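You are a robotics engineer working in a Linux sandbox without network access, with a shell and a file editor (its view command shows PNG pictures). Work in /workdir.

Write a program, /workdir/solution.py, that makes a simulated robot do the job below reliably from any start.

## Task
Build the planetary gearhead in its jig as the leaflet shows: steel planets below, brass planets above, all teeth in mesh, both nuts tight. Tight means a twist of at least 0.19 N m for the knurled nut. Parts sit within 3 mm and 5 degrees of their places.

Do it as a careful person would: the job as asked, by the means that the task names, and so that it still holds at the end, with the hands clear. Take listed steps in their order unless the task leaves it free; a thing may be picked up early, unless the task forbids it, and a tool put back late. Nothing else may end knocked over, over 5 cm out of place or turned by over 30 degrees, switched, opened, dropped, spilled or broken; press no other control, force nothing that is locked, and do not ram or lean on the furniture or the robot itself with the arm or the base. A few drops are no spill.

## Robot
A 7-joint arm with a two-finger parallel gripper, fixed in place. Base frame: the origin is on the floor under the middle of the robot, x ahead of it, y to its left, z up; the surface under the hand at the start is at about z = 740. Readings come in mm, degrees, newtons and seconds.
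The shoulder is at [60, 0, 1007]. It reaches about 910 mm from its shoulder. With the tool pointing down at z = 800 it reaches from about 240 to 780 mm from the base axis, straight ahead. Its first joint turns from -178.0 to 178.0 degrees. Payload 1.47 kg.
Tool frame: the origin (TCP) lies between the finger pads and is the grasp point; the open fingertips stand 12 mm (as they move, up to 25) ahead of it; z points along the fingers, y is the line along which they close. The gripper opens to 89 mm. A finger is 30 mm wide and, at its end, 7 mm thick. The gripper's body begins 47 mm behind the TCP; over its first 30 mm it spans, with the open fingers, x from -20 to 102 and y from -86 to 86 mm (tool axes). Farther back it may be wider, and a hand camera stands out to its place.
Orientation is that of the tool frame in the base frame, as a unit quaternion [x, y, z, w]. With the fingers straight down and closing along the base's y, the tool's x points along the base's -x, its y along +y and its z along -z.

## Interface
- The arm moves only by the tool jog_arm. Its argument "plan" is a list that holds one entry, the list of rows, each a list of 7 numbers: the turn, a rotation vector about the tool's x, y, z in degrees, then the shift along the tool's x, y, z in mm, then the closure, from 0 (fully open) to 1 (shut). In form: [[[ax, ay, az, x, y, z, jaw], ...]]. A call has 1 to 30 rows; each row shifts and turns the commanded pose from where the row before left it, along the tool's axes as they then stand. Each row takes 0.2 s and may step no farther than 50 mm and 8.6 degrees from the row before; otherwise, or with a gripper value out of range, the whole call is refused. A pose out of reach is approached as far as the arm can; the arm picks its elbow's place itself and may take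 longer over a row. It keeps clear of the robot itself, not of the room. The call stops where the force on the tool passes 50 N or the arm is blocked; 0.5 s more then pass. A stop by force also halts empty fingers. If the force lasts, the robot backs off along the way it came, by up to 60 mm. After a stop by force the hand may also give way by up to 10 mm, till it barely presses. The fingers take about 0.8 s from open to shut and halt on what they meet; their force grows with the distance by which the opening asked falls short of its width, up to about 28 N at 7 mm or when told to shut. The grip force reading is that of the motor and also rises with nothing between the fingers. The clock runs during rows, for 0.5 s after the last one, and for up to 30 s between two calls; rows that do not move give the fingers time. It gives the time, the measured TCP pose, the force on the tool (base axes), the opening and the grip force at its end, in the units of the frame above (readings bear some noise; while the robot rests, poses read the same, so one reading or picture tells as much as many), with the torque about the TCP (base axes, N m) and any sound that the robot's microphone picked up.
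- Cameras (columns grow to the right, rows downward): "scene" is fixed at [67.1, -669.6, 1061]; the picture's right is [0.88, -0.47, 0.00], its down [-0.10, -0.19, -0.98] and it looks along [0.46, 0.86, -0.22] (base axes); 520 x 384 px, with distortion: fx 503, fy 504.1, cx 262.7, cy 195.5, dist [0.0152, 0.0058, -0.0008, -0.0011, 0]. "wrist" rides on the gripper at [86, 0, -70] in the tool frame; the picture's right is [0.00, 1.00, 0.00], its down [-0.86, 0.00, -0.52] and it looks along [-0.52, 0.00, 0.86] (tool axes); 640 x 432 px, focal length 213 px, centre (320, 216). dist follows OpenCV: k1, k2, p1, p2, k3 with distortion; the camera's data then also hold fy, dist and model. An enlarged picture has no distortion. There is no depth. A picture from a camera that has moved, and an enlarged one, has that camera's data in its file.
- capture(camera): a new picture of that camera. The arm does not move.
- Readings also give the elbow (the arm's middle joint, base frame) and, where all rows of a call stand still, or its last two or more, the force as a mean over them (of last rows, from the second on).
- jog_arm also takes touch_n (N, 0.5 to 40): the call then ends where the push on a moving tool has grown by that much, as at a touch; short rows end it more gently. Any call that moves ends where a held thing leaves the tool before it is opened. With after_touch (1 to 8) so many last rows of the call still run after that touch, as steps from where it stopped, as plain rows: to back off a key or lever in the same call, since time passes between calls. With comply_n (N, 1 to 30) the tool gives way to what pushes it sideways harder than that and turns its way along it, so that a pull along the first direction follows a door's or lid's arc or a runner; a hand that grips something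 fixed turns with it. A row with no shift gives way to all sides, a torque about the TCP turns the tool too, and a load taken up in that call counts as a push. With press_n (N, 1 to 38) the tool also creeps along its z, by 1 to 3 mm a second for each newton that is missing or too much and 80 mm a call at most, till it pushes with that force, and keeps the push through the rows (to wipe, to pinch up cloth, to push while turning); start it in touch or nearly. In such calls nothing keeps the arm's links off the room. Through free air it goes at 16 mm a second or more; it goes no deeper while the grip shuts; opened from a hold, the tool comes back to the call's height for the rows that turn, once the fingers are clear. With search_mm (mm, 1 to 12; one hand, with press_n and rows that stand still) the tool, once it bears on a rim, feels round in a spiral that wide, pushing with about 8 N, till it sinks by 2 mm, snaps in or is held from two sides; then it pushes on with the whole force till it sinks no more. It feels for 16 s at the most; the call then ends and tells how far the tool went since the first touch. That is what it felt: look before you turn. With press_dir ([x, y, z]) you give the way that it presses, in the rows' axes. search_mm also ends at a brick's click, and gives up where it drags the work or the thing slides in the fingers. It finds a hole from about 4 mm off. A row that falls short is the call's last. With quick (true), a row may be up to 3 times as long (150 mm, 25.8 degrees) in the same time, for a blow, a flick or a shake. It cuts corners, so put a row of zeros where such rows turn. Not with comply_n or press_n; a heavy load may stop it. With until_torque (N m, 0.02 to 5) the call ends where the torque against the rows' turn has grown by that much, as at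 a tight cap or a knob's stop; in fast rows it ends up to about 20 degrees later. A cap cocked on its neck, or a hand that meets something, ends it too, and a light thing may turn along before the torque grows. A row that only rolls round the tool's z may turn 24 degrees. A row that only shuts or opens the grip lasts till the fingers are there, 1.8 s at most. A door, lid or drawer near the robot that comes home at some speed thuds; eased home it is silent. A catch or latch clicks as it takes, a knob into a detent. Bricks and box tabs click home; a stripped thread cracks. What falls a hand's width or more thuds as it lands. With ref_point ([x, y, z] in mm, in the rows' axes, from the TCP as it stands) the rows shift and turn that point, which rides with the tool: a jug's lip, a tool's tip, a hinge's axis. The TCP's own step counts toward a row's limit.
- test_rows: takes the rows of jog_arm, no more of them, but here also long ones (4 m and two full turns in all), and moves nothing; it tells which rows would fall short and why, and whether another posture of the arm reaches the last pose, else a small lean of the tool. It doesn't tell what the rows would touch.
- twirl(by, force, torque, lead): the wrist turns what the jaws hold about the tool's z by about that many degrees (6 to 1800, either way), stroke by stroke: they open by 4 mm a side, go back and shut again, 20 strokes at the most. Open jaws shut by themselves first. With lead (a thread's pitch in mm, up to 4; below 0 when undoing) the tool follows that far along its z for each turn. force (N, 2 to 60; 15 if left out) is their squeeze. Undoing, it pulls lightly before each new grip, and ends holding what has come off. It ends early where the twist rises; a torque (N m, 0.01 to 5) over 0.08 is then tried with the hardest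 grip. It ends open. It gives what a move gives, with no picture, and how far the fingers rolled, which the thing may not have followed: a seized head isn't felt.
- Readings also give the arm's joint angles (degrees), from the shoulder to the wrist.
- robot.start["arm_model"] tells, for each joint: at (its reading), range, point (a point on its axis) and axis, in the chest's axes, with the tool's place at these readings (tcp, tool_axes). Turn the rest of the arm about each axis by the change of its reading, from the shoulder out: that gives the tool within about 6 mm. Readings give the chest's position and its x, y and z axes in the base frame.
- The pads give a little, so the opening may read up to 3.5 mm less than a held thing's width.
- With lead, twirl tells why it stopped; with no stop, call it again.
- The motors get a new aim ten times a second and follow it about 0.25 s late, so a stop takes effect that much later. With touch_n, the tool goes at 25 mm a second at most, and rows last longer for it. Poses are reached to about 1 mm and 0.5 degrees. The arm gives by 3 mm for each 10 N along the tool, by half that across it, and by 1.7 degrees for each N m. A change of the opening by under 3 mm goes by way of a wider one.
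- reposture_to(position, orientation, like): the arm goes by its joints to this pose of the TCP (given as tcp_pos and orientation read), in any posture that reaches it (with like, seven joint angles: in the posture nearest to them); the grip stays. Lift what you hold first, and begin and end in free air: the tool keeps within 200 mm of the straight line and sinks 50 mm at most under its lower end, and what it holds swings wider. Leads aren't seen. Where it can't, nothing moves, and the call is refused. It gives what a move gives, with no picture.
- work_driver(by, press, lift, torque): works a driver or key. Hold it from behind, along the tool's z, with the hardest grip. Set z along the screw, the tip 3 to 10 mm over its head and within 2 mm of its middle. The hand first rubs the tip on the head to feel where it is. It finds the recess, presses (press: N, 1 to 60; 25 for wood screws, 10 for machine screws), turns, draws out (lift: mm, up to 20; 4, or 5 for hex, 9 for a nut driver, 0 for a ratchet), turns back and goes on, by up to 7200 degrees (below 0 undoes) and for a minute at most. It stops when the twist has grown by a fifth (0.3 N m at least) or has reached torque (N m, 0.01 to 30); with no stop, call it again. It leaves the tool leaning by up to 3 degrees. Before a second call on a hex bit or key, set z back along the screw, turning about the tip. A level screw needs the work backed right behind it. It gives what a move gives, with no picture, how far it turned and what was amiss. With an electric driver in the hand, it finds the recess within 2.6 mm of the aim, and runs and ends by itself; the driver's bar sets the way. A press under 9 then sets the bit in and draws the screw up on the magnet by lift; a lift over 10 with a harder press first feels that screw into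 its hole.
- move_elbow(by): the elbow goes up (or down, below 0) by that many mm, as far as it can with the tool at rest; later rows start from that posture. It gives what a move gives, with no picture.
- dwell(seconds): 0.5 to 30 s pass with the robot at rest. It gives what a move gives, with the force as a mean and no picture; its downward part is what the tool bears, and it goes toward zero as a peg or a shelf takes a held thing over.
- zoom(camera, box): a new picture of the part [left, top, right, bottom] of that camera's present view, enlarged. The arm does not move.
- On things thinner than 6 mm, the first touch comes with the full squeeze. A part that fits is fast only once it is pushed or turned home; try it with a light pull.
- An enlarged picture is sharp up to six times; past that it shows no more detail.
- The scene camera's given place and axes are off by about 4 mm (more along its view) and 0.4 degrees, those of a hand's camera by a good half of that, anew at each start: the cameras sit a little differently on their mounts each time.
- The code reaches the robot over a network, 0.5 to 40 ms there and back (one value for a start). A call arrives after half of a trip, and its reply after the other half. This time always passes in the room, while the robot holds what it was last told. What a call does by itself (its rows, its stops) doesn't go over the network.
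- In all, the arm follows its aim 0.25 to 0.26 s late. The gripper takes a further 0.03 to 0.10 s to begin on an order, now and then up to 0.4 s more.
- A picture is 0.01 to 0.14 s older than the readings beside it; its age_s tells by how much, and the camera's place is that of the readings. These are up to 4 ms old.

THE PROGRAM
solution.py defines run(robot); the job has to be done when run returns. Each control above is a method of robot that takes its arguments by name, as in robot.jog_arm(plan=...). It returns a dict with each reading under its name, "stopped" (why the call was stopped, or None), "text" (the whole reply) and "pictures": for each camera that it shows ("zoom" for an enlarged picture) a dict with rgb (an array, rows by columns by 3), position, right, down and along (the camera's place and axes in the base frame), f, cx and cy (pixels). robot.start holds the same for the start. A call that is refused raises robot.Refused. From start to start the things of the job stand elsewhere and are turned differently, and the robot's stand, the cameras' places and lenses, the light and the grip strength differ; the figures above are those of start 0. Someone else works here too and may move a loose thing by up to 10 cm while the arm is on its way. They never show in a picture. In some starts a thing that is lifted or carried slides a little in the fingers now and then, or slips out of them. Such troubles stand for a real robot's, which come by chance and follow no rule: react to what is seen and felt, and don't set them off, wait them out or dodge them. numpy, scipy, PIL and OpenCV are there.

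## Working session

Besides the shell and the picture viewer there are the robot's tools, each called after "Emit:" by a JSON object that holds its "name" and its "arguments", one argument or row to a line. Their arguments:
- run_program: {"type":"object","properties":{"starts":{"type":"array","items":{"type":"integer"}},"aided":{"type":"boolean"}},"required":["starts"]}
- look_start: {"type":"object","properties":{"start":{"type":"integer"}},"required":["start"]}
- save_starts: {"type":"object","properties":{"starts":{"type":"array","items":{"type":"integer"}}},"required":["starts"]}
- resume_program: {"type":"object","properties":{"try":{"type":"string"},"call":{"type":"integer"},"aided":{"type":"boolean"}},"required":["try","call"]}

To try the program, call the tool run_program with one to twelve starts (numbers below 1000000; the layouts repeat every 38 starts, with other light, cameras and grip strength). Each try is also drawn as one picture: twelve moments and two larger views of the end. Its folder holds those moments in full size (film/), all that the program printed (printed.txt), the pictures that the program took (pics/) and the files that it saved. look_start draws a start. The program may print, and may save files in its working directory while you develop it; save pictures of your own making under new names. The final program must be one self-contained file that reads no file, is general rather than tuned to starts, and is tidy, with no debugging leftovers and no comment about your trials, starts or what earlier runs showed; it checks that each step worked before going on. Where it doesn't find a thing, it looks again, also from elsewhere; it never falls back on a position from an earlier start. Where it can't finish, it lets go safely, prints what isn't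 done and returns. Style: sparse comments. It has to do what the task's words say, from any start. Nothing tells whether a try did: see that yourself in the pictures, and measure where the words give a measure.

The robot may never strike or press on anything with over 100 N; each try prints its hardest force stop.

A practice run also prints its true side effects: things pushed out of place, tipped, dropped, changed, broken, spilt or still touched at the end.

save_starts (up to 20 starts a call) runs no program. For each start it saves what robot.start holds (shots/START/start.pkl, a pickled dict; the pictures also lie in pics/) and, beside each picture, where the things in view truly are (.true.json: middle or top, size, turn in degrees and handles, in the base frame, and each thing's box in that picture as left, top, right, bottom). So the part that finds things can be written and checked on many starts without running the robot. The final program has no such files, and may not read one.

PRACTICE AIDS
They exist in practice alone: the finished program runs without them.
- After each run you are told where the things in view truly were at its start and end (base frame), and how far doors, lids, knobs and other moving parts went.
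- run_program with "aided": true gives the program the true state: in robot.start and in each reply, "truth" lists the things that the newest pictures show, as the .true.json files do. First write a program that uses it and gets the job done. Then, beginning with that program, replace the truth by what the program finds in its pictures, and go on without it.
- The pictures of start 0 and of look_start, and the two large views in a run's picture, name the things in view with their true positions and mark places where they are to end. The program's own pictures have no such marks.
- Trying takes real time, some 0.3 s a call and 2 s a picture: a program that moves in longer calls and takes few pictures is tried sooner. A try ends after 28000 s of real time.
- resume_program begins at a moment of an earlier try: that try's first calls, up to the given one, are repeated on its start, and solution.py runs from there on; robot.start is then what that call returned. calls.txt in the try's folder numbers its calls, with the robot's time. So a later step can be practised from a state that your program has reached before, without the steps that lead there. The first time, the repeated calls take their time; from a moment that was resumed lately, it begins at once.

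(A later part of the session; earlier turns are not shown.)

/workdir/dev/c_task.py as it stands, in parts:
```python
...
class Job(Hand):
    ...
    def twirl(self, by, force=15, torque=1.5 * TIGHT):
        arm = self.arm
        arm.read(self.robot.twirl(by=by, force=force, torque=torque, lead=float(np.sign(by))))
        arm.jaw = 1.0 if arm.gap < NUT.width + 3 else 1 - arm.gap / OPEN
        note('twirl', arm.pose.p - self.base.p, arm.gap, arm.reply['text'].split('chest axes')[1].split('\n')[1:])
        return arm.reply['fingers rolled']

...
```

```bash
cd /workdir; for s in 18 2 13 3; do echo == $s; grep -h "stock 1[56]\|twirl \[\|NUTS \|TROUBLE\|make room\|\] scan\|TRUTH\|While" runs/020_start$s/printed.txt | grep -v "NUTS twirl (1800" | grep -v "rolled: [19]0[0-9]*\.0', 'strokes: [67]'\]" | sed 's/np.float64//g; s/, 857.0//g; s/stopped: the twist at the wrist rose to the//; s/stopped: it turns too hard, or the strokes//; s/fingers rolled//' | cut -c1-170 | awk '/NUTS do/{printf "%s:%s%s ", $4,$(NF-3),$(NF-1); next} /NUTS twirl back/{printf "b%s%s ", $(NF-3),$(NF-1); next} {print}'; echo; done
```

```text
== 18
[44] stock 16 [] ste 1.24 ste 1.23 ste 1.22 sta 1.17 rin 1.12 cov 1.11 nut 1.09 rin 1.03 bra 1.02 nut 1.02 bra 0.97 mid 0.96 sun 0.95 bra 0.92 hou 0.88 out 0.86
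[48] stock 16 [] hou 1.21 ste 1.04
[57] TROUBLE Trouble('the output housing slipped out of the fingers') 
[62] stock 16 [] hou 1.25 ste 1.07 bra 1.04 ste 1.02
[66] stock 16 [] hou 1.25 ste 1.08
[70] stock 16 [] hou 1.23 ste 1.11
[96] stock 15 [] out 1.09
[96] make room output 0.08 20.94 [ 2.86 -7.47  0.  ] [-2.78 -0.   43.41] ((8.000000000000002), (0.0), (69.37725415165238)) 42.6
[98] TROUBLE Trouble('the output carrier is no longer where it was') 
[140] scan output [650.9  263.53 752.  ] 43.62 | [641.47 252.73 772.98] tilt 134 fit 1.15
[140] make room output 1.36 76.3 [ -2.56 -20.97   0.  ] [-25.97   0.     1.31] ((76.0), (64.99999999999997), (41.895202319377724)) 43.0
[156] TRUTH set down output [([406.0, 276.0, 756.0], 71)]
[168] scan output [413.11 271.03 752.  ] 43.62 | [402.88 277.8  753.54] tilt 70 fit 0.85 | [436.37 252.76 768.24] tilt 108 fit 0.63
[168] make room output 0.02 -36.07 [ 4.26  5.85 -0.  ] [-19.78  -0.    15.64] ((63.0), (0.0), (50.724510970964545)) 43.0
[183] TRUTH set down output [([402.0, 279.0, 772.0], 0)]
[187] stock 15 [] mid 1.07 out 0.82
[332] TROUBLE Trouble('the middle carrier has tipped in the fingers') 
[339] TRUTH set down middle [([415.0, 55.0, 756.0], 0)]
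[494] TROUBLE Trouble('the input cover slipped out of the fingers') 
[517] TROUBLE Trouble('the input cover slipped out of the fingers') 
[569] twirl [ -0.09 -39.61  87.63] 38.0 [': 910.0', 'strokes: 6']
[571] twirl [ -0.39 -39.31  87.33] 38.0 [': 250.0', 'strokes: 4', ' torque asked for']
[597] twirl [ 0.81 40.09 87.53] 37.9 [': 235.0', 'strokes: 4', ' torque asked for']
[609] twirl [ -0.29 -40.21  86.83] 37.9 [': 600.0', 'strokes: 5']
[610] NUTS twirl (600, 60, 0.38) [(28.0, [39.0]), (-45.0, [-41.0])]
[611] twirl [ -0.59 -39.51  86.43] 37.5 [': 268.0', 'strokes: 4', ' torque asked for']
[612] NUTS twirl (900, 60, 0.22799999999999998) [(28.0, [40.0]), (-47.0, [-40.0])]
[613] NUTS wring True [(28.0, [40.0]), (-47.0, [-40.0])]
[623] twirl [ 0.71 39.89 86.83] 37.9 [': 600.0', 'strokes: 5']
[624] NUTS twirl (600, 60, 0.38) [(21.0, [39.0]), (-47.0, [-41.0])]
[625] twirl [ 0.21 40.39 86.83] 37.9 [': 444.0', 'strokes: 7', ' torque asked for']
[626] NUTS twirl (900, 60, 0.22799999999999998) [(18.0, [39.0]), (-47.0, [-41.0])]
[627] NUTS wring True [(18.0, [39.0]), (-47.0, [-41.0])]
b[(19.0,(-45.0, b[(20.0,(-45.0, b[(20.0,(-45.0, b[(21.0,(-45.0, b[(23.0,(-45.0, b[(36.0,(-45.0, b[(76.0,(-45.0, b[(116.0,(-45.0, 0.06:[(71.0,(-45.0, 0.06:[(69.0,(-45.0, 0.06:[(66.0,(-45.0, 0.09:[(56.0,(-45.0, 0.12:[(53.0,(-45.0, 0.15:[(41.0,(-46.0, 0.18:[(38.0,(-46.0, 0.21:[(34.0,(-46.0, 0.24:[(31.0,(-46.0, 
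== 2
[48] stock 16 [] ste 1.27 ste 1.25 nut 1.18 rin 1.13 hou 1.10 sta 1.09 nut 1.09 bra 1.04 rin 1.01 bra 0.99 ste 0.98 bra 0.98 mid 0.97 out 0.91 cov 0.91 sun 0.88
[52] stock 16 [] hou 1.23
[77] stock 15 [] out 0.86
[208] TRUTH dropped middle [([656.0, 90.0, 756.0], 180)]
[209] TROUBLE Trouble('the middle carrier slipped out of the fingers') 
[228] scan middle [656.37  89.59 750.32] 14 | [656.42  90.2  760.57] tilt 178 fit 0.95 | [656.84  90.37 750.32] tilt 0 fit 0.69
[228] make room middle 1.13 82.59 [-37.83   4.34   0.  ] [-3.96 -0.   13.66] ((76.0), (64.99999999999997), (25.58099242347778)) 43.0
[242] TRUTH set down middle [([466.0, -149.0, 756.0], 0)]
[405] TROUBLE Trouble('the input cover is no longer where it was') 
[455] TRUTH dropped cover [([434.0, -79.0, 746.0], 0)]
[456] TROUBLE Trouble('the input cover slipped out of the fingers') 
[513] twirl [ 0.03 40.81 87.44] 37.1 [': 246.0', 'strokes: 4', ' torque asked for']
[537] twirl [ -0.37 -40.79  86.34] 37.9 [': 235.0', 'strokes: 4', ' slip, at about 0.24 N m']
[548] twirl [-0.27 38.61 86.34] 38.2 [': 600.0', 'strokes: 4']
[549] NUTS twirl (600, 60, 0.38) [(-11.0, [10.0]), (-152.0, [90.0])]
[550] twirl [ 0.03 39.51 86.94] 38.2 [': 23.0', 'strokes: 2', ' torque asked for']
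[551] NUTS twirl (900, 60, 0.22799999999999998) [(-11.0, [10.0]), (-152.0, [90.0])]
[552] NUTS wring True [(-11.0, [10.0]), (-152.0, [90.0])]
[564] twirl [ -1.47 -40.19  86.84] 37.5 [': 600.0', 'strokes: 5']
[565] NUTS twirl (600, 60, 0.38) [(-16.0, [10.0]), (-152.0, [90.0])]
[566] twirl [ -1.67 -39.99  86.94] 37.9 [': 2.0', 'strokes: 2', ' torque asked for']
[567] NUTS twirl (900, 60, 0.22799999999999998) [(-16.0, [10.0]), (-152.0, [89.0])]
[568] NUTS wring True [(-16.0, [10.0]), (-152.0, [89.0])]
b[(-14.0,(-151.0, b[(-14.0,(-151.0, b[(19.0,(-151.0, b[(59.0,(-151.0, 0.06:[(25.0,(-151.0, 0.06:[(23.0,(-151.0, 0.06:[(22.0,(-151.0, 0.09:[(21.0,(-151.0, 0.12:[(15.0,(-152.0, 0.15:[(12.0,(-151.0, 0.18:[(5.0,(-152.0, 0.21:[(0.0,(-152.0, 0.24:[(-8.0,(-152.0, 
== 13
[46] stock 16 [] ste 1.34 ste 1.33 ste 1.25 nut 1.20 nut 1.12 sta 1.12 rin 1.05 cov 1.04 bra 1.03 mid 0.99 hou 0.98 out 0.89 sun 0.85 bra 0.83 rin 0.79 bra 0.79
[50] stock 16 [] hou 1.28
[50] make room housing 0.2 22.09 [ 3.01 -7.41  0.  ] [ -5.29 -40.    62.24] ((8.0), (0.0), (76.37501130736221)) 5
[65] TRUTH set down housing [([521.0, 413.0, 788.0], 0)]
[69] stock 16 [] hou 0.86
[83] TRUTH dropped housing [([534.0, 404.0, 788.0], 0)]
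[84] TROUBLE Trouble('the output housing slipped out of the fingers') 
[89] stock 16 [] hou 1.29
[93] stock 16 [] hou 1.28
[97] stock 16 [] hou 1.26
[119] stock 15 [] out 1.16 sun 1.01
[121] TROUBLE Trouble('the output carrier is no longer where it was') 
[167] scan output [612.6   12.98 752.  ] 43.62 | [607.45  14.54 777.86] tilt 179 fit 1.22 | [609.33   4.04 778.42] tilt 152 fit 0.62 | [596.57  12.39 779.26] tilt 152 fit
[167] make room output 1.19 -3.85 [ 1.92 27.09 -0.  ] [-16.08   0.    -1.22] ((76.0), (77.0), (32.082386743212574)) 43.0
[182] TRUTH set down output [([436.0, -76.0, 756.0], 71)]
[196] scan output [439.48 -66.89 752.  ] 43.62 | [432.94 -79.43 753.99] tilt 71 fit 0.89 | [449.71 -40.87 768.29] tilt 108 fit 0.63
[196] make room output 0.04 66.49 [ 3.59 -1.56  0.  ] [-15.44  -0.    17.31] ((74.99999999999997), (0.0), (45.39657779703564)) 43.0
[210] TRUTH set down output [([431.0, -80.0, 772.0], 0)]
[214] stock 15 [] nut 0.97 out 1.18
[455] make room cover 0.51 52.99 [ 25.56 -19.26   0.  ] [-1.8  -0.   23.72] ((31.999999999999993), (0.0), (27.116225925670822)) 60
[469] TRUTH set down cover [([409.0, -94.0, 746.0], 0)]
[508] twirl [-0.52 39.6  89.81] 38.0 [': 1100.0', 'strokes: 7']
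[514] twirl [ 0.38 39.4  88.11] 37.0 [': 213.0', 'strokes: 4', ' slip, at about 0.24 N m']
[532] TROUBLE Trouble('the knurled nut slipped out of the fingers') 
[545] scan nut [ 575.55 -135.32  752.  ] 31.1 | [ 573.57 -137.85  753.61] tilt 88 fit 1.02
[545] make room nut 0.74 84.14 [-17.44  17.16   0.  ] [-1.2   0.   23.51] ((62.0), (7.000000000000014), (22.852538739807187)) 24.6
[558] TRUTH set down nut [([582.0, -140.0, 750.0], 0), ([540.0, 90.0], 0)]
[579] twirl [  0.58 -40.31  88.41] 38.0 [': 910.0', 'strokes: 6']
[581] twirl [ -0.12 -40.91  88.31] 38.0 [': 409.0', 'strokes: 7']
[603] twirl [ 0.18 41.09 87.71] 37.9 [': 600.0', 'strokes: 5']
[604] NUTS twirl (600, 60, 0.38) [(85.0, [10.0]), (99.0, [90.0])]
[605] twirl [ 0.68 41.49 87.81] 37.9 [': 30.0', 'strokes: 2', ' torque asked for']
[606] NUTS twirl (900, 60, 0.22799999999999998) [(85.0, [10.0]), (98.0, [90.0])]
[607] NUTS wring True [(85.0, [10.0]), (98.0, [90.0])]
[622] twirl [ -0.22 -39.91  86.81] 38.2 [': 600.0', 'strokes: 5']
[623] NUTS twirl (600, 60, 0.38) [(83.0, [10.0]), (98.0, [90.0])]
[624] twirl [ -0.62 -39.41  87.41] 38.2 [': 588.0', 'strokes: 8']
[625] NUTS twirl (900, 60, 0.22799999999999998) [(80.0, [10.0]), (98.0, [90.0])]
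[626] NUTS wring False [(80.0, [10.0]), (98.0, [90.0])]
[636] twirl [ -0.92 -39.91  86.81] 37.9 [': 600.0', 'strokes: 4']
[637] NUTS twirl (600, 60, 0.38) [(78.0, [10.0]), (99.0, [90.0])]
[638] twirl [  0.48 -39.61  86.21] 37.9 [': 730.0', 'strokes: 5']
[639] NUTS twirl (900, 60, 0.22799999999999998) [(75.0, [10.0]), (99.0, [90.0])]
[640] NUTS wring False [(75.0, [10.0]), (99.0, [90.0])]
[654] twirl [ -0.43 -41.02  87.41] 37.3 [': 600.0', 'strokes: 5']
[655] NUTS twirl (600, 60, 0.38) [(74.0, [9.0]), (99.0, [89.0])]
[656] twirl [ -0.23 -40.52  87.61] 37.9 [': 445.0', 'strokes: 6', ' torque asked for']
[657] NUTS twirl (900, 60, 0.22799999999999998) [(73.0, [10.0]), (99.0, [90.0])]
[658] NUTS wring True [(73.0, [10.0]), (99.0, [90.0])]
b[(74.0,(100.0, b[(75.0,(100.0, b[(75.0,(100.0, b[(75.0,(100.0, b[(76.0,(100.0, b[(76.0,(100.0, b[(77.0,(100.0, b[(77.0,(99.0, b[(77.0,(100.0, b[(78.0,(100.0, b[(78.0,(100.0, b[(79.0,(100.0, 0.06:[(78.0,(99.0, 0.06:[(78.0,(99.0, 0.06:[(78.0,(99.0, 0.09:[(78.0,(99.0, 0.12:[(78.0,(99.0, 0.15:[(78.0,(99.0, 0.18:[(78.0,(99.0, 0.21:[(78.0,(99.0, 0.24:[(76.0,(99.0, 
== 3
[46] stock 16 [] ste 1.22 ste 1.18 hou 1.09 nut 1.07 sta 1.06 bra 1.00 rin 1.00 nut 0.98 bra 0.98 out 0.96 rin 0.95 ste 0.93 mid 0.90 cov 0.90 bra 0.87 sun 0.75
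[50] stock 16 [] hou 1.23
[59] TROUBLE Trouble('the output housing has shifted in the fingers') 
While setting a part down: the output housing slipped out of the fingers.
[69] stock 16 [] hou 1.27 ste 1.09 ste 1.03 bra 0.87
[73] stock 16 [] hou 1.26
[77] stock 16 [] hou 1.26
[98] stock 15 [] out 1.12
[111] TRUTH dropped output [([421.0, 411.0, 756.0], 71)]
[112] TROUBLE Trouble('the output carrier slipped out of the fingers') 
[125] scan output [417.43 400.71 752.  ] 43.62 | [424.68 413.18 754.5 ] tilt 70 fit 0.84 | [399.49 379.71 768.61] tilt 108 fit 0.49
[125] make room output 0.59 34.78 [39.31 -5.16  0.  ] [ 1.97  0.   35.81] ((-36.0), (3.000000000000007), (56.410467779278356)) 43.0
[138] TRUTH set down output [([401.0, 310.0, 772.0], 0)]
[142] stock 15 [] out 1.21
[250] TROUBLE Trouble('the toothed ring slipped out of the fingers') 
[303] TROUBLE Trouble('the middle carrier slipped out of the fingers') 
[349] scan middle [622.62 420.28 750.31] 14 | [622.9  420.78 761.18] tilt 177 fit 0.91 | [624.01 420.78 750.31] tilt 0 fit 0.67
[349] make room middle 1.15 -64.44 [34.48 14.59 -0.  ] [-3.96 -0.   13.66] ((76.0), (65.0), (25.561136696929868)) 43.0
[360] TROUBLE Trouble('the middle carrier slipped out of the fingers') 
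[491] TRUTH dropped ring [([540.0, 100.0, 805.0], 0), ([685.0, 137.0, 751.0], 180)]
[492] TROUBLE Trouble('the toothed ring slipped out of the fingers') 
[564] make room sun 0.04 35.49 [ 2.32 -3.26  0.  ] [-0.13 -0.   26.81] ((4.0), (0.0), (42.55742158092259)) 12
[566] TROUBLE Trouble('the sun gear is no longer where it was') 
[575] make room sun 0.04 28.95 [ 1.94 -3.5   0.  ] [-0.13  0.   26.81] ((3.999999999999999), (0.0), (42.55742158092259)) 12
[588] TRUTH set down sun [([625.0, 253.0, 757.0], 0)]
[613] make room cover 0.05 64.58 [ 3.61 -1.72  0.  ] [ 0.24 -0.   17.34] ((4.0), (0.0), (23.32865892735872)) 60
[628] TRUTH set down cover [([510.0, -94.0, 746.0], 0)]
[641] TROUBLE Trouble('the input cover slipped out of the fingers') 
[662] scan cover [540.36  98.61 785.21] 52.54
[701] scan cover [493.55  -6.4  752.  ] 41.35 | [491.34  -3.91 747.99] tilt 171 fit 1.29 | [491.14  -5.02 758.51] tilt 174 fit 0.77
[701] make room cover 1.26 -106.05 [ 33.09 -11.92   0.  ] [12.48 -0.   16.81] ((76.0), (77.0), (31.817715094340933)) 59.8
[717] TRUTH set down cover [([463.0, -108.0, 773.0], 36)]
[764] TROUBLE Trouble('the knurled nut slipped out of the fingers') 
[798] twirl [ 0.83 39.12 87.35] 38.1 [': 235.0', 'strokes: 4', ' slip, at about 0.25 N m']
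[826] twirl [ -1.17 -40.08  86.25] 38.5 [': 235.0', 'strokes: 4', ' torque asked for']
[837] twirl [-0.37 40.12 88.05] 38.1 [': 600.0', 'strokes: 5']
[838] NUTS twirl (600, 60, 0.38) [(-104.0, [140.0]), (155.0, [60.0])]
[839] twirl [-0.27 40.12 88.15] 38.1 [': 12.0', 'strokes: 2', ' torque asked for']
[840] NUTS twirl (900, 60, 0.22799999999999998) [(-104.0, [141.0]), (155.0, [61.0])]
[841] NUTS wring True [(-104.0, [141.0]), (155.0, [61.0])]
[855] twirl [ -1.17 -41.08  86.75] 38.0 [': 600.0', 'strokes: 5']
[856] NUTS twirl (600, 60, 0.38) [(-104.0, [140.0]), (150.0, [60.0])]
[857] twirl [ -0.77 -40.68  86.65] 38.0 [': 121.0', 'strokes: 3', ' torque asked for']
[858] NUTS twirl (900, 60, 0.22799999999999998) [(-103.0, [140.0]), (149.0, [60.0])]
[859] NUTS wring True [(-103.0, [140.0]), (149.0, [60.0])]
b[(-103.0,(150.0, b[(-103.0,(163.0, b[(-103.0,(-157.0, b[(-103.0,(-117.0, 0.06:[(-103.0,(-162.0, 0.06:[(-103.0,(-163.0, 0.06:[(-103.0,(-165.0, 0.09:[(-103.0,(-174.0, 0.12:[(-103.0,(-176.0, 0.15:[(-103.0,(179.0, 0.18:[(-103.0,(173.0, 0.21:[(-103.0,(168.0, 0.24:[(-104.0,(163.0, 
```

```bash
cd /workdir && ls && ls dev && wc -l dev/*.py
```

```text
__pycache__
dev
dev_bak_015
dev_bak_017
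dev_bak_018
pics
runs
shots
solution.py
start0
a_vision.py
b_arm.py
b_find.py
b_parts.py
base0.py
build.sh
c_task.py
calls.py
d18.py
drops.py
final.py
geo.py
lib.py
mont.py
show.py
t1.py
t2.py
t3.py
t4.py
t5.py
t6.py
t7.py
test_any.py
undef.py
z_log.py
   407 dev/a_vision.py
   235 dev/b_arm.py
   373 dev/b_find.py
   234 dev/b_parts.py
    48 dev/base0.py
   809 dev/c_task.py
    15 dev/calls.py
     3 dev/d18.py
    18 dev/drops.py
    18 dev/final.py
    52 dev/geo.py
    29 dev/lib.py
     9 dev/mont.py
    37 dev/show.py
   122 dev/t1.py
   208 dev/t2.py
   231 dev/t3.py
    16 dev/t4.py
   143 dev/t5.py
    43 dev/t6.py
    53 dev/t7.py
    27 dev/test_any.py
    20 dev/undef.py
    59 dev/z_log.py
  3209 total
```

```bash
cd /workdir && cat dev/c_task.py
```

```text
# ---------------------------------------------------------------- the work cell

THINGS = PARTS + (STAND,)
FOOT = SHOULDER * [1, 1, 0] + UP * BENCH_Z
WALL_LEVELS = BENCH_Z + np.arange(4, 130, 10)


def risk(room):
    return float(np.exp(-room / 2.0))


def near(points, centre, radius=150.0):
    return points[np.linalg.norm((points - centre)[:, :2], axis=1) < radius]


def with_walls(points):
    """The points of upper surfaces, and more beneath them."""
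    cells = [np.unique(np.round(points[points[:, 2] > z + 2, :2] / 3), axis=0) * 3 for z in WALL_LEVELS]
    return np.vstack([points] + [np.c_[xy, np.full(len(xy), z)] for xy, z in zip(cells, WALL_LEVELS)])


def apart(a, b):
    return float(np.linalg.norm((a - b)[:2]))


class Cell:
    """Keeps track of the things on the bench and moves the hand among them."""

    def __init__(self, robot):
        self.robot, self.arm, self.ground = robot, Arm(robot), Ground()
        self.jig = None
        self.loose, self.built, self.memory = [], [], []
        self.part = self.hold = None
        self.lost, self.failed, self.mirages = {}, [], []
        self.turns = itertools.cycle((90, -90, 0))

    @property
    def bench(self):
        return self.jig.p[2] if self.jig else BENCH_Z

    @property
    def stud_top(self):
        return self.bench + 26 + HOUSING.height

    def obstacles(self, *without):
        return np.vstack([self.ground.tall] + [p.tops for p in self.loose + self.built if p not in without])

    def safe_heights(self, aims, floor=0.0):
        """For each aim, the least height at which the hand and what it holds are clear of everything."""
        arm, opening = self.arm, OPEN * (1 - self.arm.jaw)
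        boxes = hand_boxes(0, max(opening, arm.gap))
        boxes[0, 4] = tip_ahead(min(opening, arm.gap) if self.part is None else arm.gap)
        if self.part:
            x, y, z = self.hold.pose.apply(self.part.kind.body.points).T
            sag = 20 if self.hold.width < 8 else 1
            boxes = np.vstack([boxes, [x.min() - 3, x.max() + 3, -1, np.abs(y).max() + 3, z.max() + sag]])
        points, heights = self.obstacles(), []
        for aim in aims:
            local, z = near(points, aim.p, 280), self.bench + floor + 12 + aim.p[2] - lowest(aim, boxes)
            while clearance(aim.at_height(z), boxes, local) < 12 and z < BENCH_Z + 320:
                z += 5
            while aim.R[2, 2] > -0.77 and aim.at_height(z).limb_room(points) < 10 and z < BENCH_Z + 320:
                z += 5
            heights.append(z)
        return np.array(heights)

    def safe_height(self, aim):
        return self.safe_heights([aim])[0]

    def check_grip(self):
        arm, part = self.arm, self.part
        if part:
            part.pose = arm.pose * self.hold.pose
        if part and arm.gap < self.hold.width - 2.5:
            arm.run(arm.still(4))
            if arm.gap > 2.5:
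                raise Trouble(f'the {part.kind.label} has shifted in the fingers')
            self.lost[part.kind], self.part = part.middle, None
            raise Trouble(f'the {part.kind.label} slipped out of the fingers')

    def travel(self, aim):
        """Goes to the aim over all that is or may have been put in the way; a part is carried low and calmly."""
        arm, start = self.arm, self.arm.aim
        way, turn = apart(aim.p, start.p), abs(aim.heading - start.heading) + np.linalg.norm(aim.lean - start.lean)
        floor = max([p.kind.height for p in self.loose] + [0]) if way > 60 else 0
        stops = [start.toward(aim, t) for t in np.linspace(0, 1, int(np.hypot(way / 22, turn / 7.5)) + 2)]
        z = self.safe_heights(stops, floor)
        if self.part:
            z = np.max([z, np.r_[z[1:], aim.p[2]], np.r_[start.p[2], z[:-1]]], axis=0)
            z = np.minimum(np.maximum.accumulate(z), np.maximum.accumulate(z[::-1])[::-1])
            arm.move(*[a.at_height(h).pulled_in() for a, h in zip(stops, z)], aim, step=25)
        else:
            arm.move(*[a.at_height(max(z.max(), a.p[2])).pulled_in() for a in (start, aim)], aim)
            if 'left the tool' in arm.stopped:
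                return self.travel(aim)
        self.check_grip()
        if np.linalg.norm(arm.pose.p - aim.p) > 12:
            raise Trouble(f'the arm fell short of its aim ({arm.stopped})')

    def rise(self):
        """Goes up and draws in, clear of everything."""
        arm, turn = self.arm, azimuth(self.arm.aim.p)
        z = max(self.safe_height(arm.aim), arm.aim.p[2], self.stud_top + 40)
        heading = turn + np.clip(arm.aim.heading - turn, -120, 120)
        arm.move(arm.aim.at_height(z).pulled_in(), Aim(FOOT + polar(450, turn, 290), heading))

    def view_from(self, point, heading, height, back=0.0, side=0.0, roll=0.0):
        if abs(self.arm.joints[2]) > 32 and not self.part:
            self.rise()
            self.arm.unwind(self.arm.aim)
            note('unwound', self.arm.joints)
        aim = Aim([0, 0, 0], heading, polar(roll, heading))
        eye = point + rot(aim.lean) @ rot_z(heading) @ [back, side, height]
        aim = aim.shifted(eye - aim.R @ CAMERA).pulled_in()
        while self.safe_height(aim) > BENCH_Z + 200 and aim.stretch() > 500:
            aim = aim.shifted(polar(-15, azimuth(aim.p)))
        self.travel(aim.at_height(max(aim.p[2], self.safe_height(aim))).pulled_in())

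    def two_views(self, point, height, radius, turn=0.0):
        heading = azimuth(point) + wrap(np.clip(self.arm.aim.heading - azimuth(point), -120, 120) + turn, 241)
        first, views = np.sign((self.arm.pose.p - point) @ polar(1, heading + 90)) or 1, []
        for side in (first, -first):
            self.view_from(point, heading, height, 0.5 * radius, 0.22 * height * side)
            views.append(self.arm.look(point, radius))
        return views

    def four_views(self, point, radius):
        """Beside the jig they are taken from over its corners, so that the stack hides little."""
        height = max(190, 2.4 * radius)
        if apart(point, self.jig.p) > 70:
            return self.two_views(point, height, radius) + self.two_views(point, height, radius, 90)
        views, out = [], max(0.22 * height, 0.8 * radius)
        first = azimuth(point) + 90 + wrap(self.jig.yaw - azimuth(point) - 90, 90)
        for heading in sorted((first, first - 180), key=lambda h: abs(h - self.arm.aim.heading)):
            for side in (out, -out):
                self.view_from(point, heading, height, out, side)
                views.append(self.arm.look(point, radius))
        return views

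    def sweep(self):
        """Pictures of the whole bench, each time with the hand turned another way."""
        views, turn = [], next(self.turns)
        if self.jig:
            self.rise()
        for i, bearing in enumerate(np.linspace(45, -45, 7) * (1 if self.arm.pose.p[1] > 0 else -1)):
            for eye, middle in ((470, 395), (560, 690))[::(-1) ** i]:
                aim = Aim([0, 0, 0], bearing + turn)
                aim = aim.shifted(FOOT + polar(eye, bearing, 330) + polar(50, bearing + turn) - aim.R @ CAMERA)
                if not views:
                    self.arm.unwind(aim)
                if np.linalg.norm(self.arm.pose.p - aim.p) > 10:
                    self.travel(aim)
                views.append(self.arm.look(FOOT + polar(middle, bearing), 145))
        self.ground.add(views)
        return views

    def find_jig(self):
        """Finds the jig and, on its locators, the error of the camera's mount; then all loose things."""
        for _ in range(3):
            views = self.sweep()
            found = sort_out(recognise(views, [JIG], BENCH_Z), views, {JIG: 1}, lambda p: p.fit)
            if not found:
                continue
            guess, close = found[0].pose, []
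            top = guess.apply(UP * JIG_TOP)
            self.loose = [Part(HOUSING, guess.shifted([x, y, 0])) for x in (-90, 0, 90) for y in (-90, 0, 90)]
            for heading, *place in ((90, 175, 0, 0, 0), (90, 190, 86, 0, 20), (135, 260, 60, 0, 0),
                                    (30, 185, 40, 0, -20), (-30, 185, 40, 0, 20), (-90, 175, 0, 0, 0),
                                    (-135, 260, 100, 0, 0), (-90, 190, 86, 0, -20)):
                self.view_from(top, heading, *place)
                close.append(self.arm.look(top, 62))
            guess = judge(Part(JIG, guess), close[:1], reaches=(5, 3, 2, 1.2)).pose
            jig, mount, count, error = calibrate(close, guess, np.zeros(6))
            note('jig', jig.p, jig.yaw, mount, count, error)
            self.loose = []
            if count >= 12 and error < 0.3:
                self.jig, self.arm.mount, self.built = jig, mount, [Part(JIG, jig)]
                for view in views:
                    view.correct(mount)
                return self.take_stock(views)
            self.rise()
        raise Trouble('the jig was not found')

    def missing(self, kind):
        return kind.count - sum(p.kind is kind for p in self.loose + self.built + [self.part] if p)

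    def rank(self, part):
        """The fit, raised or lowered by what close looks at that spot have shown."""
        credit = sum(c for kind, face, c in self.memory if kind is part.kind and np.linalg.norm(face - part.face) < 8)
        return min(part.fit, 1.0) + 0.1 * part.fit + float(np.clip(credit, -0.6, 0.4))

    def take_stock(self, views):
        """Brings the list of loose things up to date with a sweep, or with a close pair of views."""
        close = len(views) == 2
        counts = {k: k.count - sum(p.kind is k for p in self.built + [self.part] if p) for k in THINGS}
        kinds = [k for k in THINGS if counts[k] > 0]
        unseen = [p for p in self.loose if (close or p.astray) and not (close and all(shows(v, p) for v in views))]
        expected = [p for p in self.loose if p not in unseen]

        def choose(guesses):
            free = [p for p in guesses if not any(
                apart(p.face, q.face) < 150 and q.clashes(p, min(views, key=lambda v: apart(v.camera.p, p.face)))
                for q in self.built)]
            self.loose = sort_out(free + unseen, views, counts, lambda p: self.rank(p) - 0.3 * (p in unseen))
            return guesses

        guesses = choose(recognise(views, kinds, self.bench, [judge(p, views) for p in expected]))
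        sure = [p.kind for p in self.loose if p.fit > 0.65 or p in unseen]
        doubtful = [k for k in kinds if sure.count(k) < counts[k]]
        if doubtful:
            choose(recognise(views, doubtful, self.bench + 8, guesses, True))
        if close:
            seen = [p for p in self.loose if p not in unseen]
            self.memory += [(p.kind, p.face, 0.3) for p in seen if p.fit > 0.8]
            self.memory += [(p.kind, p.face, -0.4) for p in expected
                            if not any(q.kind is p.kind and apart(p.face, q.face) < 8 for q in seen)]
        note('stock', len(self.loose), [k.name for k in doubtful], ' '.join('%s %.2f%s' % (p.kind.name[:3], p.fit, '*' * p.astray) for p in self.loose if p not in unseen))
        for p in self.loose:
            if p not in unseen and close:
                keep_fit('stock', p.kind.name, views[-1], p.pose)

    def scan(self, kind, spot, span):
        """Guesses, the best first, at a part that may lie any way up and on other things."""
        views, out = self.four_views(spot, span + 0.7 * kind.radius + 6), []
        guesses = recognise_any_way(views, kind, span, Relief(self.loose + self.built, spot, self.bench))
        for part in guesses:
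            part.fit -= 0.2 * sum(k is kind and np.linalg.norm(at - part.middle) < 8 for k, at in self.mirages)
        for part in sorted(guesses, key=lambda p: -p.fit):
            if part.fit > 0.45 and all(np.linalg.norm(p.middle - part.middle) > 10 for p in out):
                standing_free = not part.fallen and part.pose.p[2] < self.bench + 2.5
                erect = Part(kind, upright([*part.pose.p[:2], self.bench], part.pose.yaw))
                out.append(Part(kind, judge(erect, views).pose, part.fit) if standing_free else part)
        note('scan', kind.name, spot, span, *['| %s tilt %d fit %.2f' % (p.middle, p.pose.tilt, p.fit) for p in out[:4]])
        for part in out[:1]:
            keep_fit('scan', kind.name, views[-1], part.pose)
        return out[:3]

    def likely_spots(self, kind, views, wide):
        """Where to scan, and how widely: at strangers on the bench, and on big things near where the part was lost."""
        hint, widest = self.lost.get(kind), 80 - 0.9 * kind.body.size
        strangers = self.ground.strangers(views, self.loose + self.built, kind)[:3]
        spots = [(spot, 20 + 0.7 * kind.body.size) for spot in strangers]
        if hint is not None and apart(hint, self.jig.p) < (250 if wide else 110):
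            spots.insert(0 if apart(hint, self.jig.p) < 60 and not wide else len(spots), (self.jig.p + UP * 45, widest))
        if hint is not None and wide:
            things = sorted((p for p in self.loose if p.kind.radius > 20), key=lambda p: apart(p.pose.p, hint))
            spots += [(p.tops.mean(0), min(p.kind.radius, widest)) for p in things[:3]]
        return spots

    def search(self, kind):
        """Looks for a missing part where it was lost, then all over the bench; returns it if only a scan finds it."""
        hint, found = self.lost.get(kind), []
        for wide in (True,) if hint is None else (False, True):
            views = self.sweep() if wide else self.two_views(
                np.r_[hint[:2], self.bench + 60 * (apart(hint, self.jig.p) < 70)], 280, 130)
            self.take_stock(views)
            if not self.missing(kind):
                return None
            spots = self.likely_spots(kind, views, wide)
            while spots:
                spot, span = spots.pop(0)
                guesses = self.scan(kind, spot, span)
                if span > 45:
                    spots[:0] = [(p.middle, 14) for p in guesses]
                    continue
                found += guesses[:1]
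                if guesses and guesses[0].fit > 0.75:
                    return self.adopt(guesses)
        return self.adopt(found)

    def adopt(self, guesses):
        part = max((p for p in guesses if p.fit > 0.58), key=lambda p: p.fit, default=None)
        self.loose += [part] if part else []
        return part

    def locate(self, kind):
        """A freshly seen loose part of that kind; a missing one is looked for first."""
        def choose(parts):
            return max(parts, key=lambda p: 200 * min(p.fit, 0.8) - apart(p.pose.p, self.jig.p), default=None)

        unsure = [p for p in self.loose if p.kind is kind and p.astray]
        self.lost.update({kind: p.middle for p in unsure})
        self.loose = [p for p in self.loose if p not in unsure]
        for attempt in range(5):
            part = self.search(kind) if self.missing(kind) else None
            if part:
                return part
            if not self.missing(kind):
                self.lost.pop(kind, None)
< truncated lines 290-505 >
...bench], part.pose.yaw)
        self.loose.append(Part(part.kind, part.pose, astray=True) if part.fallen else Part(part.kind, erect))

    def fetch(self, kind, target, slack):
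        """Picks up a part of that kind; returns the target, turned to suit the grip."""
        for moves in range(5):
            part = self.locate(kind)
            if not part.astray:
                grip, turned_target, cost = self.direct_grip(part, target, slack)
                if cost < (1.0 if moves < 3 else np.inf):
                    self.pick(part, grip, kind.width)
                    return turned_target
            self.make_room(part)
        raise Trouble(f'the {kind.label} could not be gripped')

    def feel_in(self, target):
        """From a stop short of the seat: gives way to the chamfers under a light push, then feels round."""
        arm = self.arm
        for options in ({'comply_n': 1}, {'search_mm': 2}):
            height = self.height_over(target)
            if 'search_mm' in options and apart(self.part.pose.p, target.p) > 0.8:
                above = self.tool_for(target.shifted(UP * (height + 3)))
                arm.glide(arm.aim.shifted(UP * 3))
                arm.settle(above)
                arm.glide(above.shifted(-UP * (height + 8)), step=2, comply=2, touch_n=4)
            for _ in range(4):
                if self.height_over(target) < 1.8:
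                    return self.in_hand()
                height = self.height_over(target)
                arm.press(6, 2 if 'search_mm' in options else 10, **options)
                note('press', options, self.height_over(target), self.part.pose.p - target.p, arm.force, arm.stopped[17:50])
                if self.height_over(target) > height - 2 and arm.force[2] > 3:
                    break
                options = {'comply_n': 1}

    def insert(self, target, rise):
        """Lowers the held part into its place; rise: the height over it at which the part is still free."""
        arm, kind = self.arm, self.part.kind
        for twist in {MIDDLE: (0, 0, 12), SUN: (0, 0, 12), RING: (0, 0.5, -0.5)}.get(kind, (0, 0)):
            place = target * upright([0, 0, 0], twist)
            clear = max(rise, self.stud_top + 3 - kind.face - place.p[2]) if self.built[1:] else rise
            self.travel(self.tool_for(place.shifted(UP * clear)))
            self.in_hand()
            above = self.tool_for(place.shifted(UP * rise))
            arm.settle(above)
            note('above', arm.pose.p - above.p, above.lean)
            arm.glide(above.shifted(-UP * (rise + 5)), step=3, comply=2, touch_n=5)
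            note('insert', kind.name, self.height_over(place), self.part.pose.p - place.p, arm.force, arm.stopped[17:50])
            if self.height_over(place) > 1.8:
                self.feel_in(place)
            if self.height_over(place) < 3.0 and apart(self.part.pose.p, place.p) < 5:
                return
            self.lift()
        raise Trouble(f'the {kind.label} would not go in')


# ---------------------------------------------------------------- the job

THREAD = 5.3
TIGHT = 0.19


def leeway(kind):
    """How far a part may seem below and above its place; a nut counts anywhere on its thread."""
    return (-THREAD - 3.5, 3.0) if kind is NUT else (-3.5, 2.0)


def in_place(part, target):
    (low, high), off = leeway(part.kind), part.pose.p - target.p
    return low < off[2] < high and apart(off, 0) < 4 and part.pose.tilt < 4.5


class Job(Hand):
    def __init__(self, robot):
        super().__init__(robot)
        self.base = self.carrier = None
        self.planets = {}
        self.mishaps = (Trouble, ValueError, IndexError, cv2.error, robot.Refused)

    def level(self, z, turn=0.0):
        return self.base * upright(UP * z, turn)

    def pin_pose(self, i):
        """Where a planet goes, turned so that its teeth will meet those of the ring."""
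        carrier, turn = self.carrier, self.carrier.pose.yaw - self.base.yaw
        return upright(carrier.pose.apply(polar(PIN_RADIUS, 120 * i, carrier.kind.face)), self.base.yaw - 2 * turn)

    def sun_pose(self, z):
        """The place between the planets, turned so that the teeth meet their gaps."""
        poses = [p.pose for p in self.planets.values()]
        middle = np.mean([p.p for p in poses], axis=0)
        turns = [2 * np.degrees(np.arctan2(*(p.p - middle)[1::-1])) - p.yaw + 15 for p in poses]
        turn = np.degrees(np.angle(np.exp(12j * np.radians(turns)).sum())) / 12
        note('sun pose', middle - self.base.p, wrap(np.array(turns) - self.base.yaw, 30))
        return upright([*middle[:2], self.base.p[2] + z], turn)

    def middle_pose(self):
        pose = self.sun_pose(8.6)
        return upright(pose.p, self.base.yaw + 21 + wrap(pose.yaw - 15 - self.base.yaw - 21, 30))

    def measure_stage(self, views, *pins):
        """The top carrier and its planets, which turn and shift a little whenever they are touched."""
        carrier = self.carrier
        shape = carrier_shape(carrier.kind.face, [*self.planets, *pins])
        seed = upright([*self.base.p[:2], carrier.pose.p[2]], carrier.pose.yaw)
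        fits = [refine(shape, views, best_of(shape, views, shifted(turned(start, 9, 1.5), 2, 0.4), 0.16),
                       (50, 50, 0.3, 1, 1, 50), (0.5, 0.35, 0.35))
                for start in (seed, best_of(shape, views, turned(seed, 58, 2), 0.6))]
        pose, fit = fits[fits[1][1] > 1.1 * fits[0][1]]
        if fit > 0.25:
            carrier.pose = Pose([*pose.p[:2], carrier.pose.p[2]], pose.R)
        keep_fit('stage', carrier.kind.name, views[-1], carrier.pose)
        for i, planet in self.planets.items():
            pose = best_of(planet.kind.shape, views, turned(self.pin_pose(i), 15, 2))
            planet.pose = refine(planet.kind.shape, views, pose, STANDING, (0.5, 0.35))[0]
            keep_fit('stage', planet.kind.name, views[-1], planet.pose)
        note('stage', carrier.face - self.base.p, 'yaw', carrier.pose.yaw - self.base.yaw, 'tilt', carrier.pose.tilt, 'fit', fit)

    def view_stack(self, z, turn=0.0):
        return self.two_views(np.r_[self.jig.p[:2], z], 175, 50 + 6 * (z > self.stud_top), turn)

    def inspect(self, kind, target):
        """The part as seen in its place, or None."""
        for turn in (0, 90):
            views = self.view_stack(target.p[2] + kind.face, turn)
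            if kind in (STEEL, BRASS):
                pin = min(range(3), key=lambda i: apart(self.pin_pose(i).p, target.p))
                self.measure_stage(views, pin)
                target = self.pin_pose(pin)
            elif kind is RING:
                self.measure_stage(views)
            pose = target
            for span, step, heights in ((2.4, 0.4, [0]), (1.2, 0.4, np.arange(leeway(kind)[0] + 0.5, 12))):
                spins = turned(pose, min(kind.period / 2, 15 if kind.period < 180 else 2), 2)
                poses = [p.shifted(UP * z) for p in shifted([pose], span, step) for z in heights]
                pose = best_of(kind.shape, views, poses, 0.2)
                pose = best_of(kind.shape, views, [Pose(pose.p, p.R) for p in spins])
            sigma = (50, 50, 50, 1, 1, 50) if kind.period < 120 else FREE
            part = judge(Part(kind, pose), views, sigma, (0.8, 0.5, 0.35, 0.35))
            keep_fit('placed', kind.name, views[-1], part.pose)
            note('inspect', kind.name, part.pose.p - target.p, 'yaw', wrap(part.pose.yaw - target.yaw), 'tilt', part.pose.tilt, 'fit', part.fit)
            if part.fit > 0.55 and in_place(part, target):
                return part
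        return None

    def recover(self):
        """Frees the hand after a mishap."""
        for _ in range(3):
            try:
                return self.set_down() if self.part else None
            except self.mishaps as trouble:
                print(f'While setting a part down: {trouble}.')
        if self.part:
            self.lost[self.part.kind] = self.part.middle
            self.release(8)

    def retrieve(self, kind, target):
        """Gets a lost part back onto the bench; returns it instead if it turns out to be in its place."""
        part = self.inspect(kind, target) if apart(self.lost[kind], target.p) < 15 else None
        part = part or self.locate(kind)
        if in_place(part, target):
            self.loose = [p for p in self.loose if p is not part]
            return Part(kind, part.pose)
        if part.astray:
            self.make_room(part)
        return None

    def mount(self, kind, target, rise, slack):
        """Fetches a part and puts it in; returns it as seen there afterwards, or None."""
        target = self.fetch(kind, target, slack)
        self.insert(target, rise)
        screwed = kind is NUT and self.screw(target, 4)
        self.built.append(self.release(slack))
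        self.lost[kind] = self.built[-1].middle
        try:
            return Part(kind, target) if screwed else self.inspect(kind, target)
        finally:
            self.built.pop()

    def put(self, kind, place, rise, slack=6):
        """Gets a part of that kind to where place() says, whatever goes wrong on the way."""
        for attempt in range(9):
            try:
                part = self.retrieve(kind, place()) if attempt and kind in self.lost else None
                if not part and attempt and self.carrier and kind not in (COVER, NUT):
                    self.measure_stage(self.view_stack(self.carrier.face[2] + 12, 90))
                part = part or self.mount(kind, place(), rise, slack)
                if not part:
                    raise Trouble(f'the {kind.label} was not seen in its place')
                self.lost.pop(kind, None)
                self.built.append(part)
                print(f'In place: {kind.label}.')
                return part
            except self.mishaps as trouble:
                note('TROUBLE', repr(trouble), '' if isinstance(trouble, Trouble) else __import__('traceback').format_exc())
                self.robot.capture(camera='scene')
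                print(f'Mishap: {trouble}.')
                self.recover()
        raise Lost(f'the {kind.label} is not in its place')

    def stage(self, carrier, kind):
        """Puts three planets on the carrier, in the order that leaves the fingers most room."""
        def cost(order):
            total, points = 0.0, near(self.obstacles(), carrier.face, 130)
            for i in order:
                target = self.pin_pose(i)
                total += min(min(self.place_costs(kind, target, d, points, 4).values()) for d in (0, 3, -3, 6, -6))
                points = np.vstack([points, target.apply(kind.tops)])
            return total

        self.carrier, self.planets = carrier, {}
        for i in min(itertools.permutations(range(3)), key=cost):
            self.planets[i] = self.put(kind, lambda: self.pin_pose(i), 16, 4)

    def thread_top(self, side):
        return self.base * upright([side * STUD, 0, 53.3 + THREAD])

    def around(self, nut):
        """The hand upright about a nut, turned about as it is."""
        turn = azimuth(nut.p)
        heading = turn + np.clip(self.arm.aim.heading - turn, -ROLL_LIMIT, ROLL_LIMIT)
        return Aim(nut.p + grip_of(NUT, 0).p, heading)

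    def twirl(self, by, force=15, torque=1.5 * TIGHT):
        arm = self.arm
        arm.read(self.robot.twirl(by=by, force=force, torque=torque, lead=float(np.sign(by))))
        arm.jaw = 1.0 if arm.gap < NUT.width + 3 else 1 - arm.gap / OPEN
        note('twirl', arm.pose.p - self.base.p, arm.gap, arm.reply['text'].split('chest axes')[1].split('\n')[1:])
        return arm.reply['fingers rolled']

    def screw(self, nut, calls):
        """Turns the nut between the fingers down; returns whether it came to a stop."""
        arm, rolled = self.arm, 0.0
        if self.part:
            arm.press(5, 6, comply_n=1)
        for _ in range(calls):
            rolled += abs(self.twirl(1800))
            if arm.stopped:
                return True
            height = max(nut.p[2] - rolled / 360, self.thread_top(1).p[2] - THREAD)
            aim = self.around(nut.shifted(UP * (height - nut.p[2])))
            if np.linalg.norm(aim.p - arm.pose.p) > 1.5:
                arm.settle(aim)
        return False

    def wring(self):
        """Turns the nut on with the hardest grip; returns whether it then bears the twist that counts as tight."""
        self.twirl(600, 60, 2 * TIGHT)
        self.twirl(900, 60, 1.2 * TIGHT)
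        slip = re.search(r'about ([\d.]+) N m', self.arm.stopped)
        return float(slip[1]) > TIGHT if slip else 'asked for' in self.arm.stopped

    def tighten(self, side):
        """Makes sure that the nut is down on the cover and tight; one that has jammed high is first backed off."""
        arm, top = self.arm, self.thread_top(side)
        for _ in range(3):
            nut = self.inspect(NUT, top)
            high = nut is not None and nut.pose.p[2] > top.p[2] - THREAD + 2.3
            place = top if high else top.shifted(-UP * THREAD)
            arm.jaw = 1 - (NUT.width + 10) / OPEN
            self.travel(self.around(place).backed(25))
            arm.settle(self.around(place).backed(15))
            arm.glide(self.around(place), touch_n=5)
            if high:
                self.twirl(-400)
                if arm.jaw == 1.0:
                    arm.press(5, 10, comply_n=1)
                self.screw(place, 4)
            tight = not high and self.wring()
            arm.set_gap(NUT.width + 12)
            arm.glide(arm.aim.backed(20), step=7)
            if tight:
                return True
        return False

    def build(self):
        self.find_jig()
        housing = self.put(HOUSING, lambda: self.jig.shifted(UP * 26), 22)
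        self.base = upright(housing.pose.apply(UP * 28), housing.pose.yaw)
        self.stage(self.put(OUTPUT, lambda: self.level(-44.0, 24), 49), STEEL)
        self.put(RING, lambda: self.level(0), 72)
        self.stage(self.put(MIDDLE, self.middle_pose, 17), BRASS)
        self.put(RING, lambda: self.level(21.5), 51)
        self.put(SUN, lambda: self.sun_pose(29), 17)
        self.put(COVER, lambda: self.level(43), 29)
        for side in (1, -1):
            self.put(NUT, lambda: self.thread_top(side), 14, 0)
        if not all([self.tighten(side) for side in (1, -1)]):
            raise Lost('a nut did not bear the twist asked for')
        print('Both nuts are tight.')


def run(robot):
    job = Job(robot)
    try:
        job.build()
    except (Lost, *job.mishaps) as trouble:
        note(__import__('traceback').format_exc())
        left = [k.label for k in PARTS if sum(p.kind is k for p in job.built) < k.count]
        print(f'Not finished: {trouble}. Not built in: {", ".join(left) or "nothing"}. The nuts may not be tight.')
    for step in (job.recover, job.rise):
        try:
            step()
        except job.mishaps as trouble:
            print(f'While clearing the hand: {trouble}.')
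```

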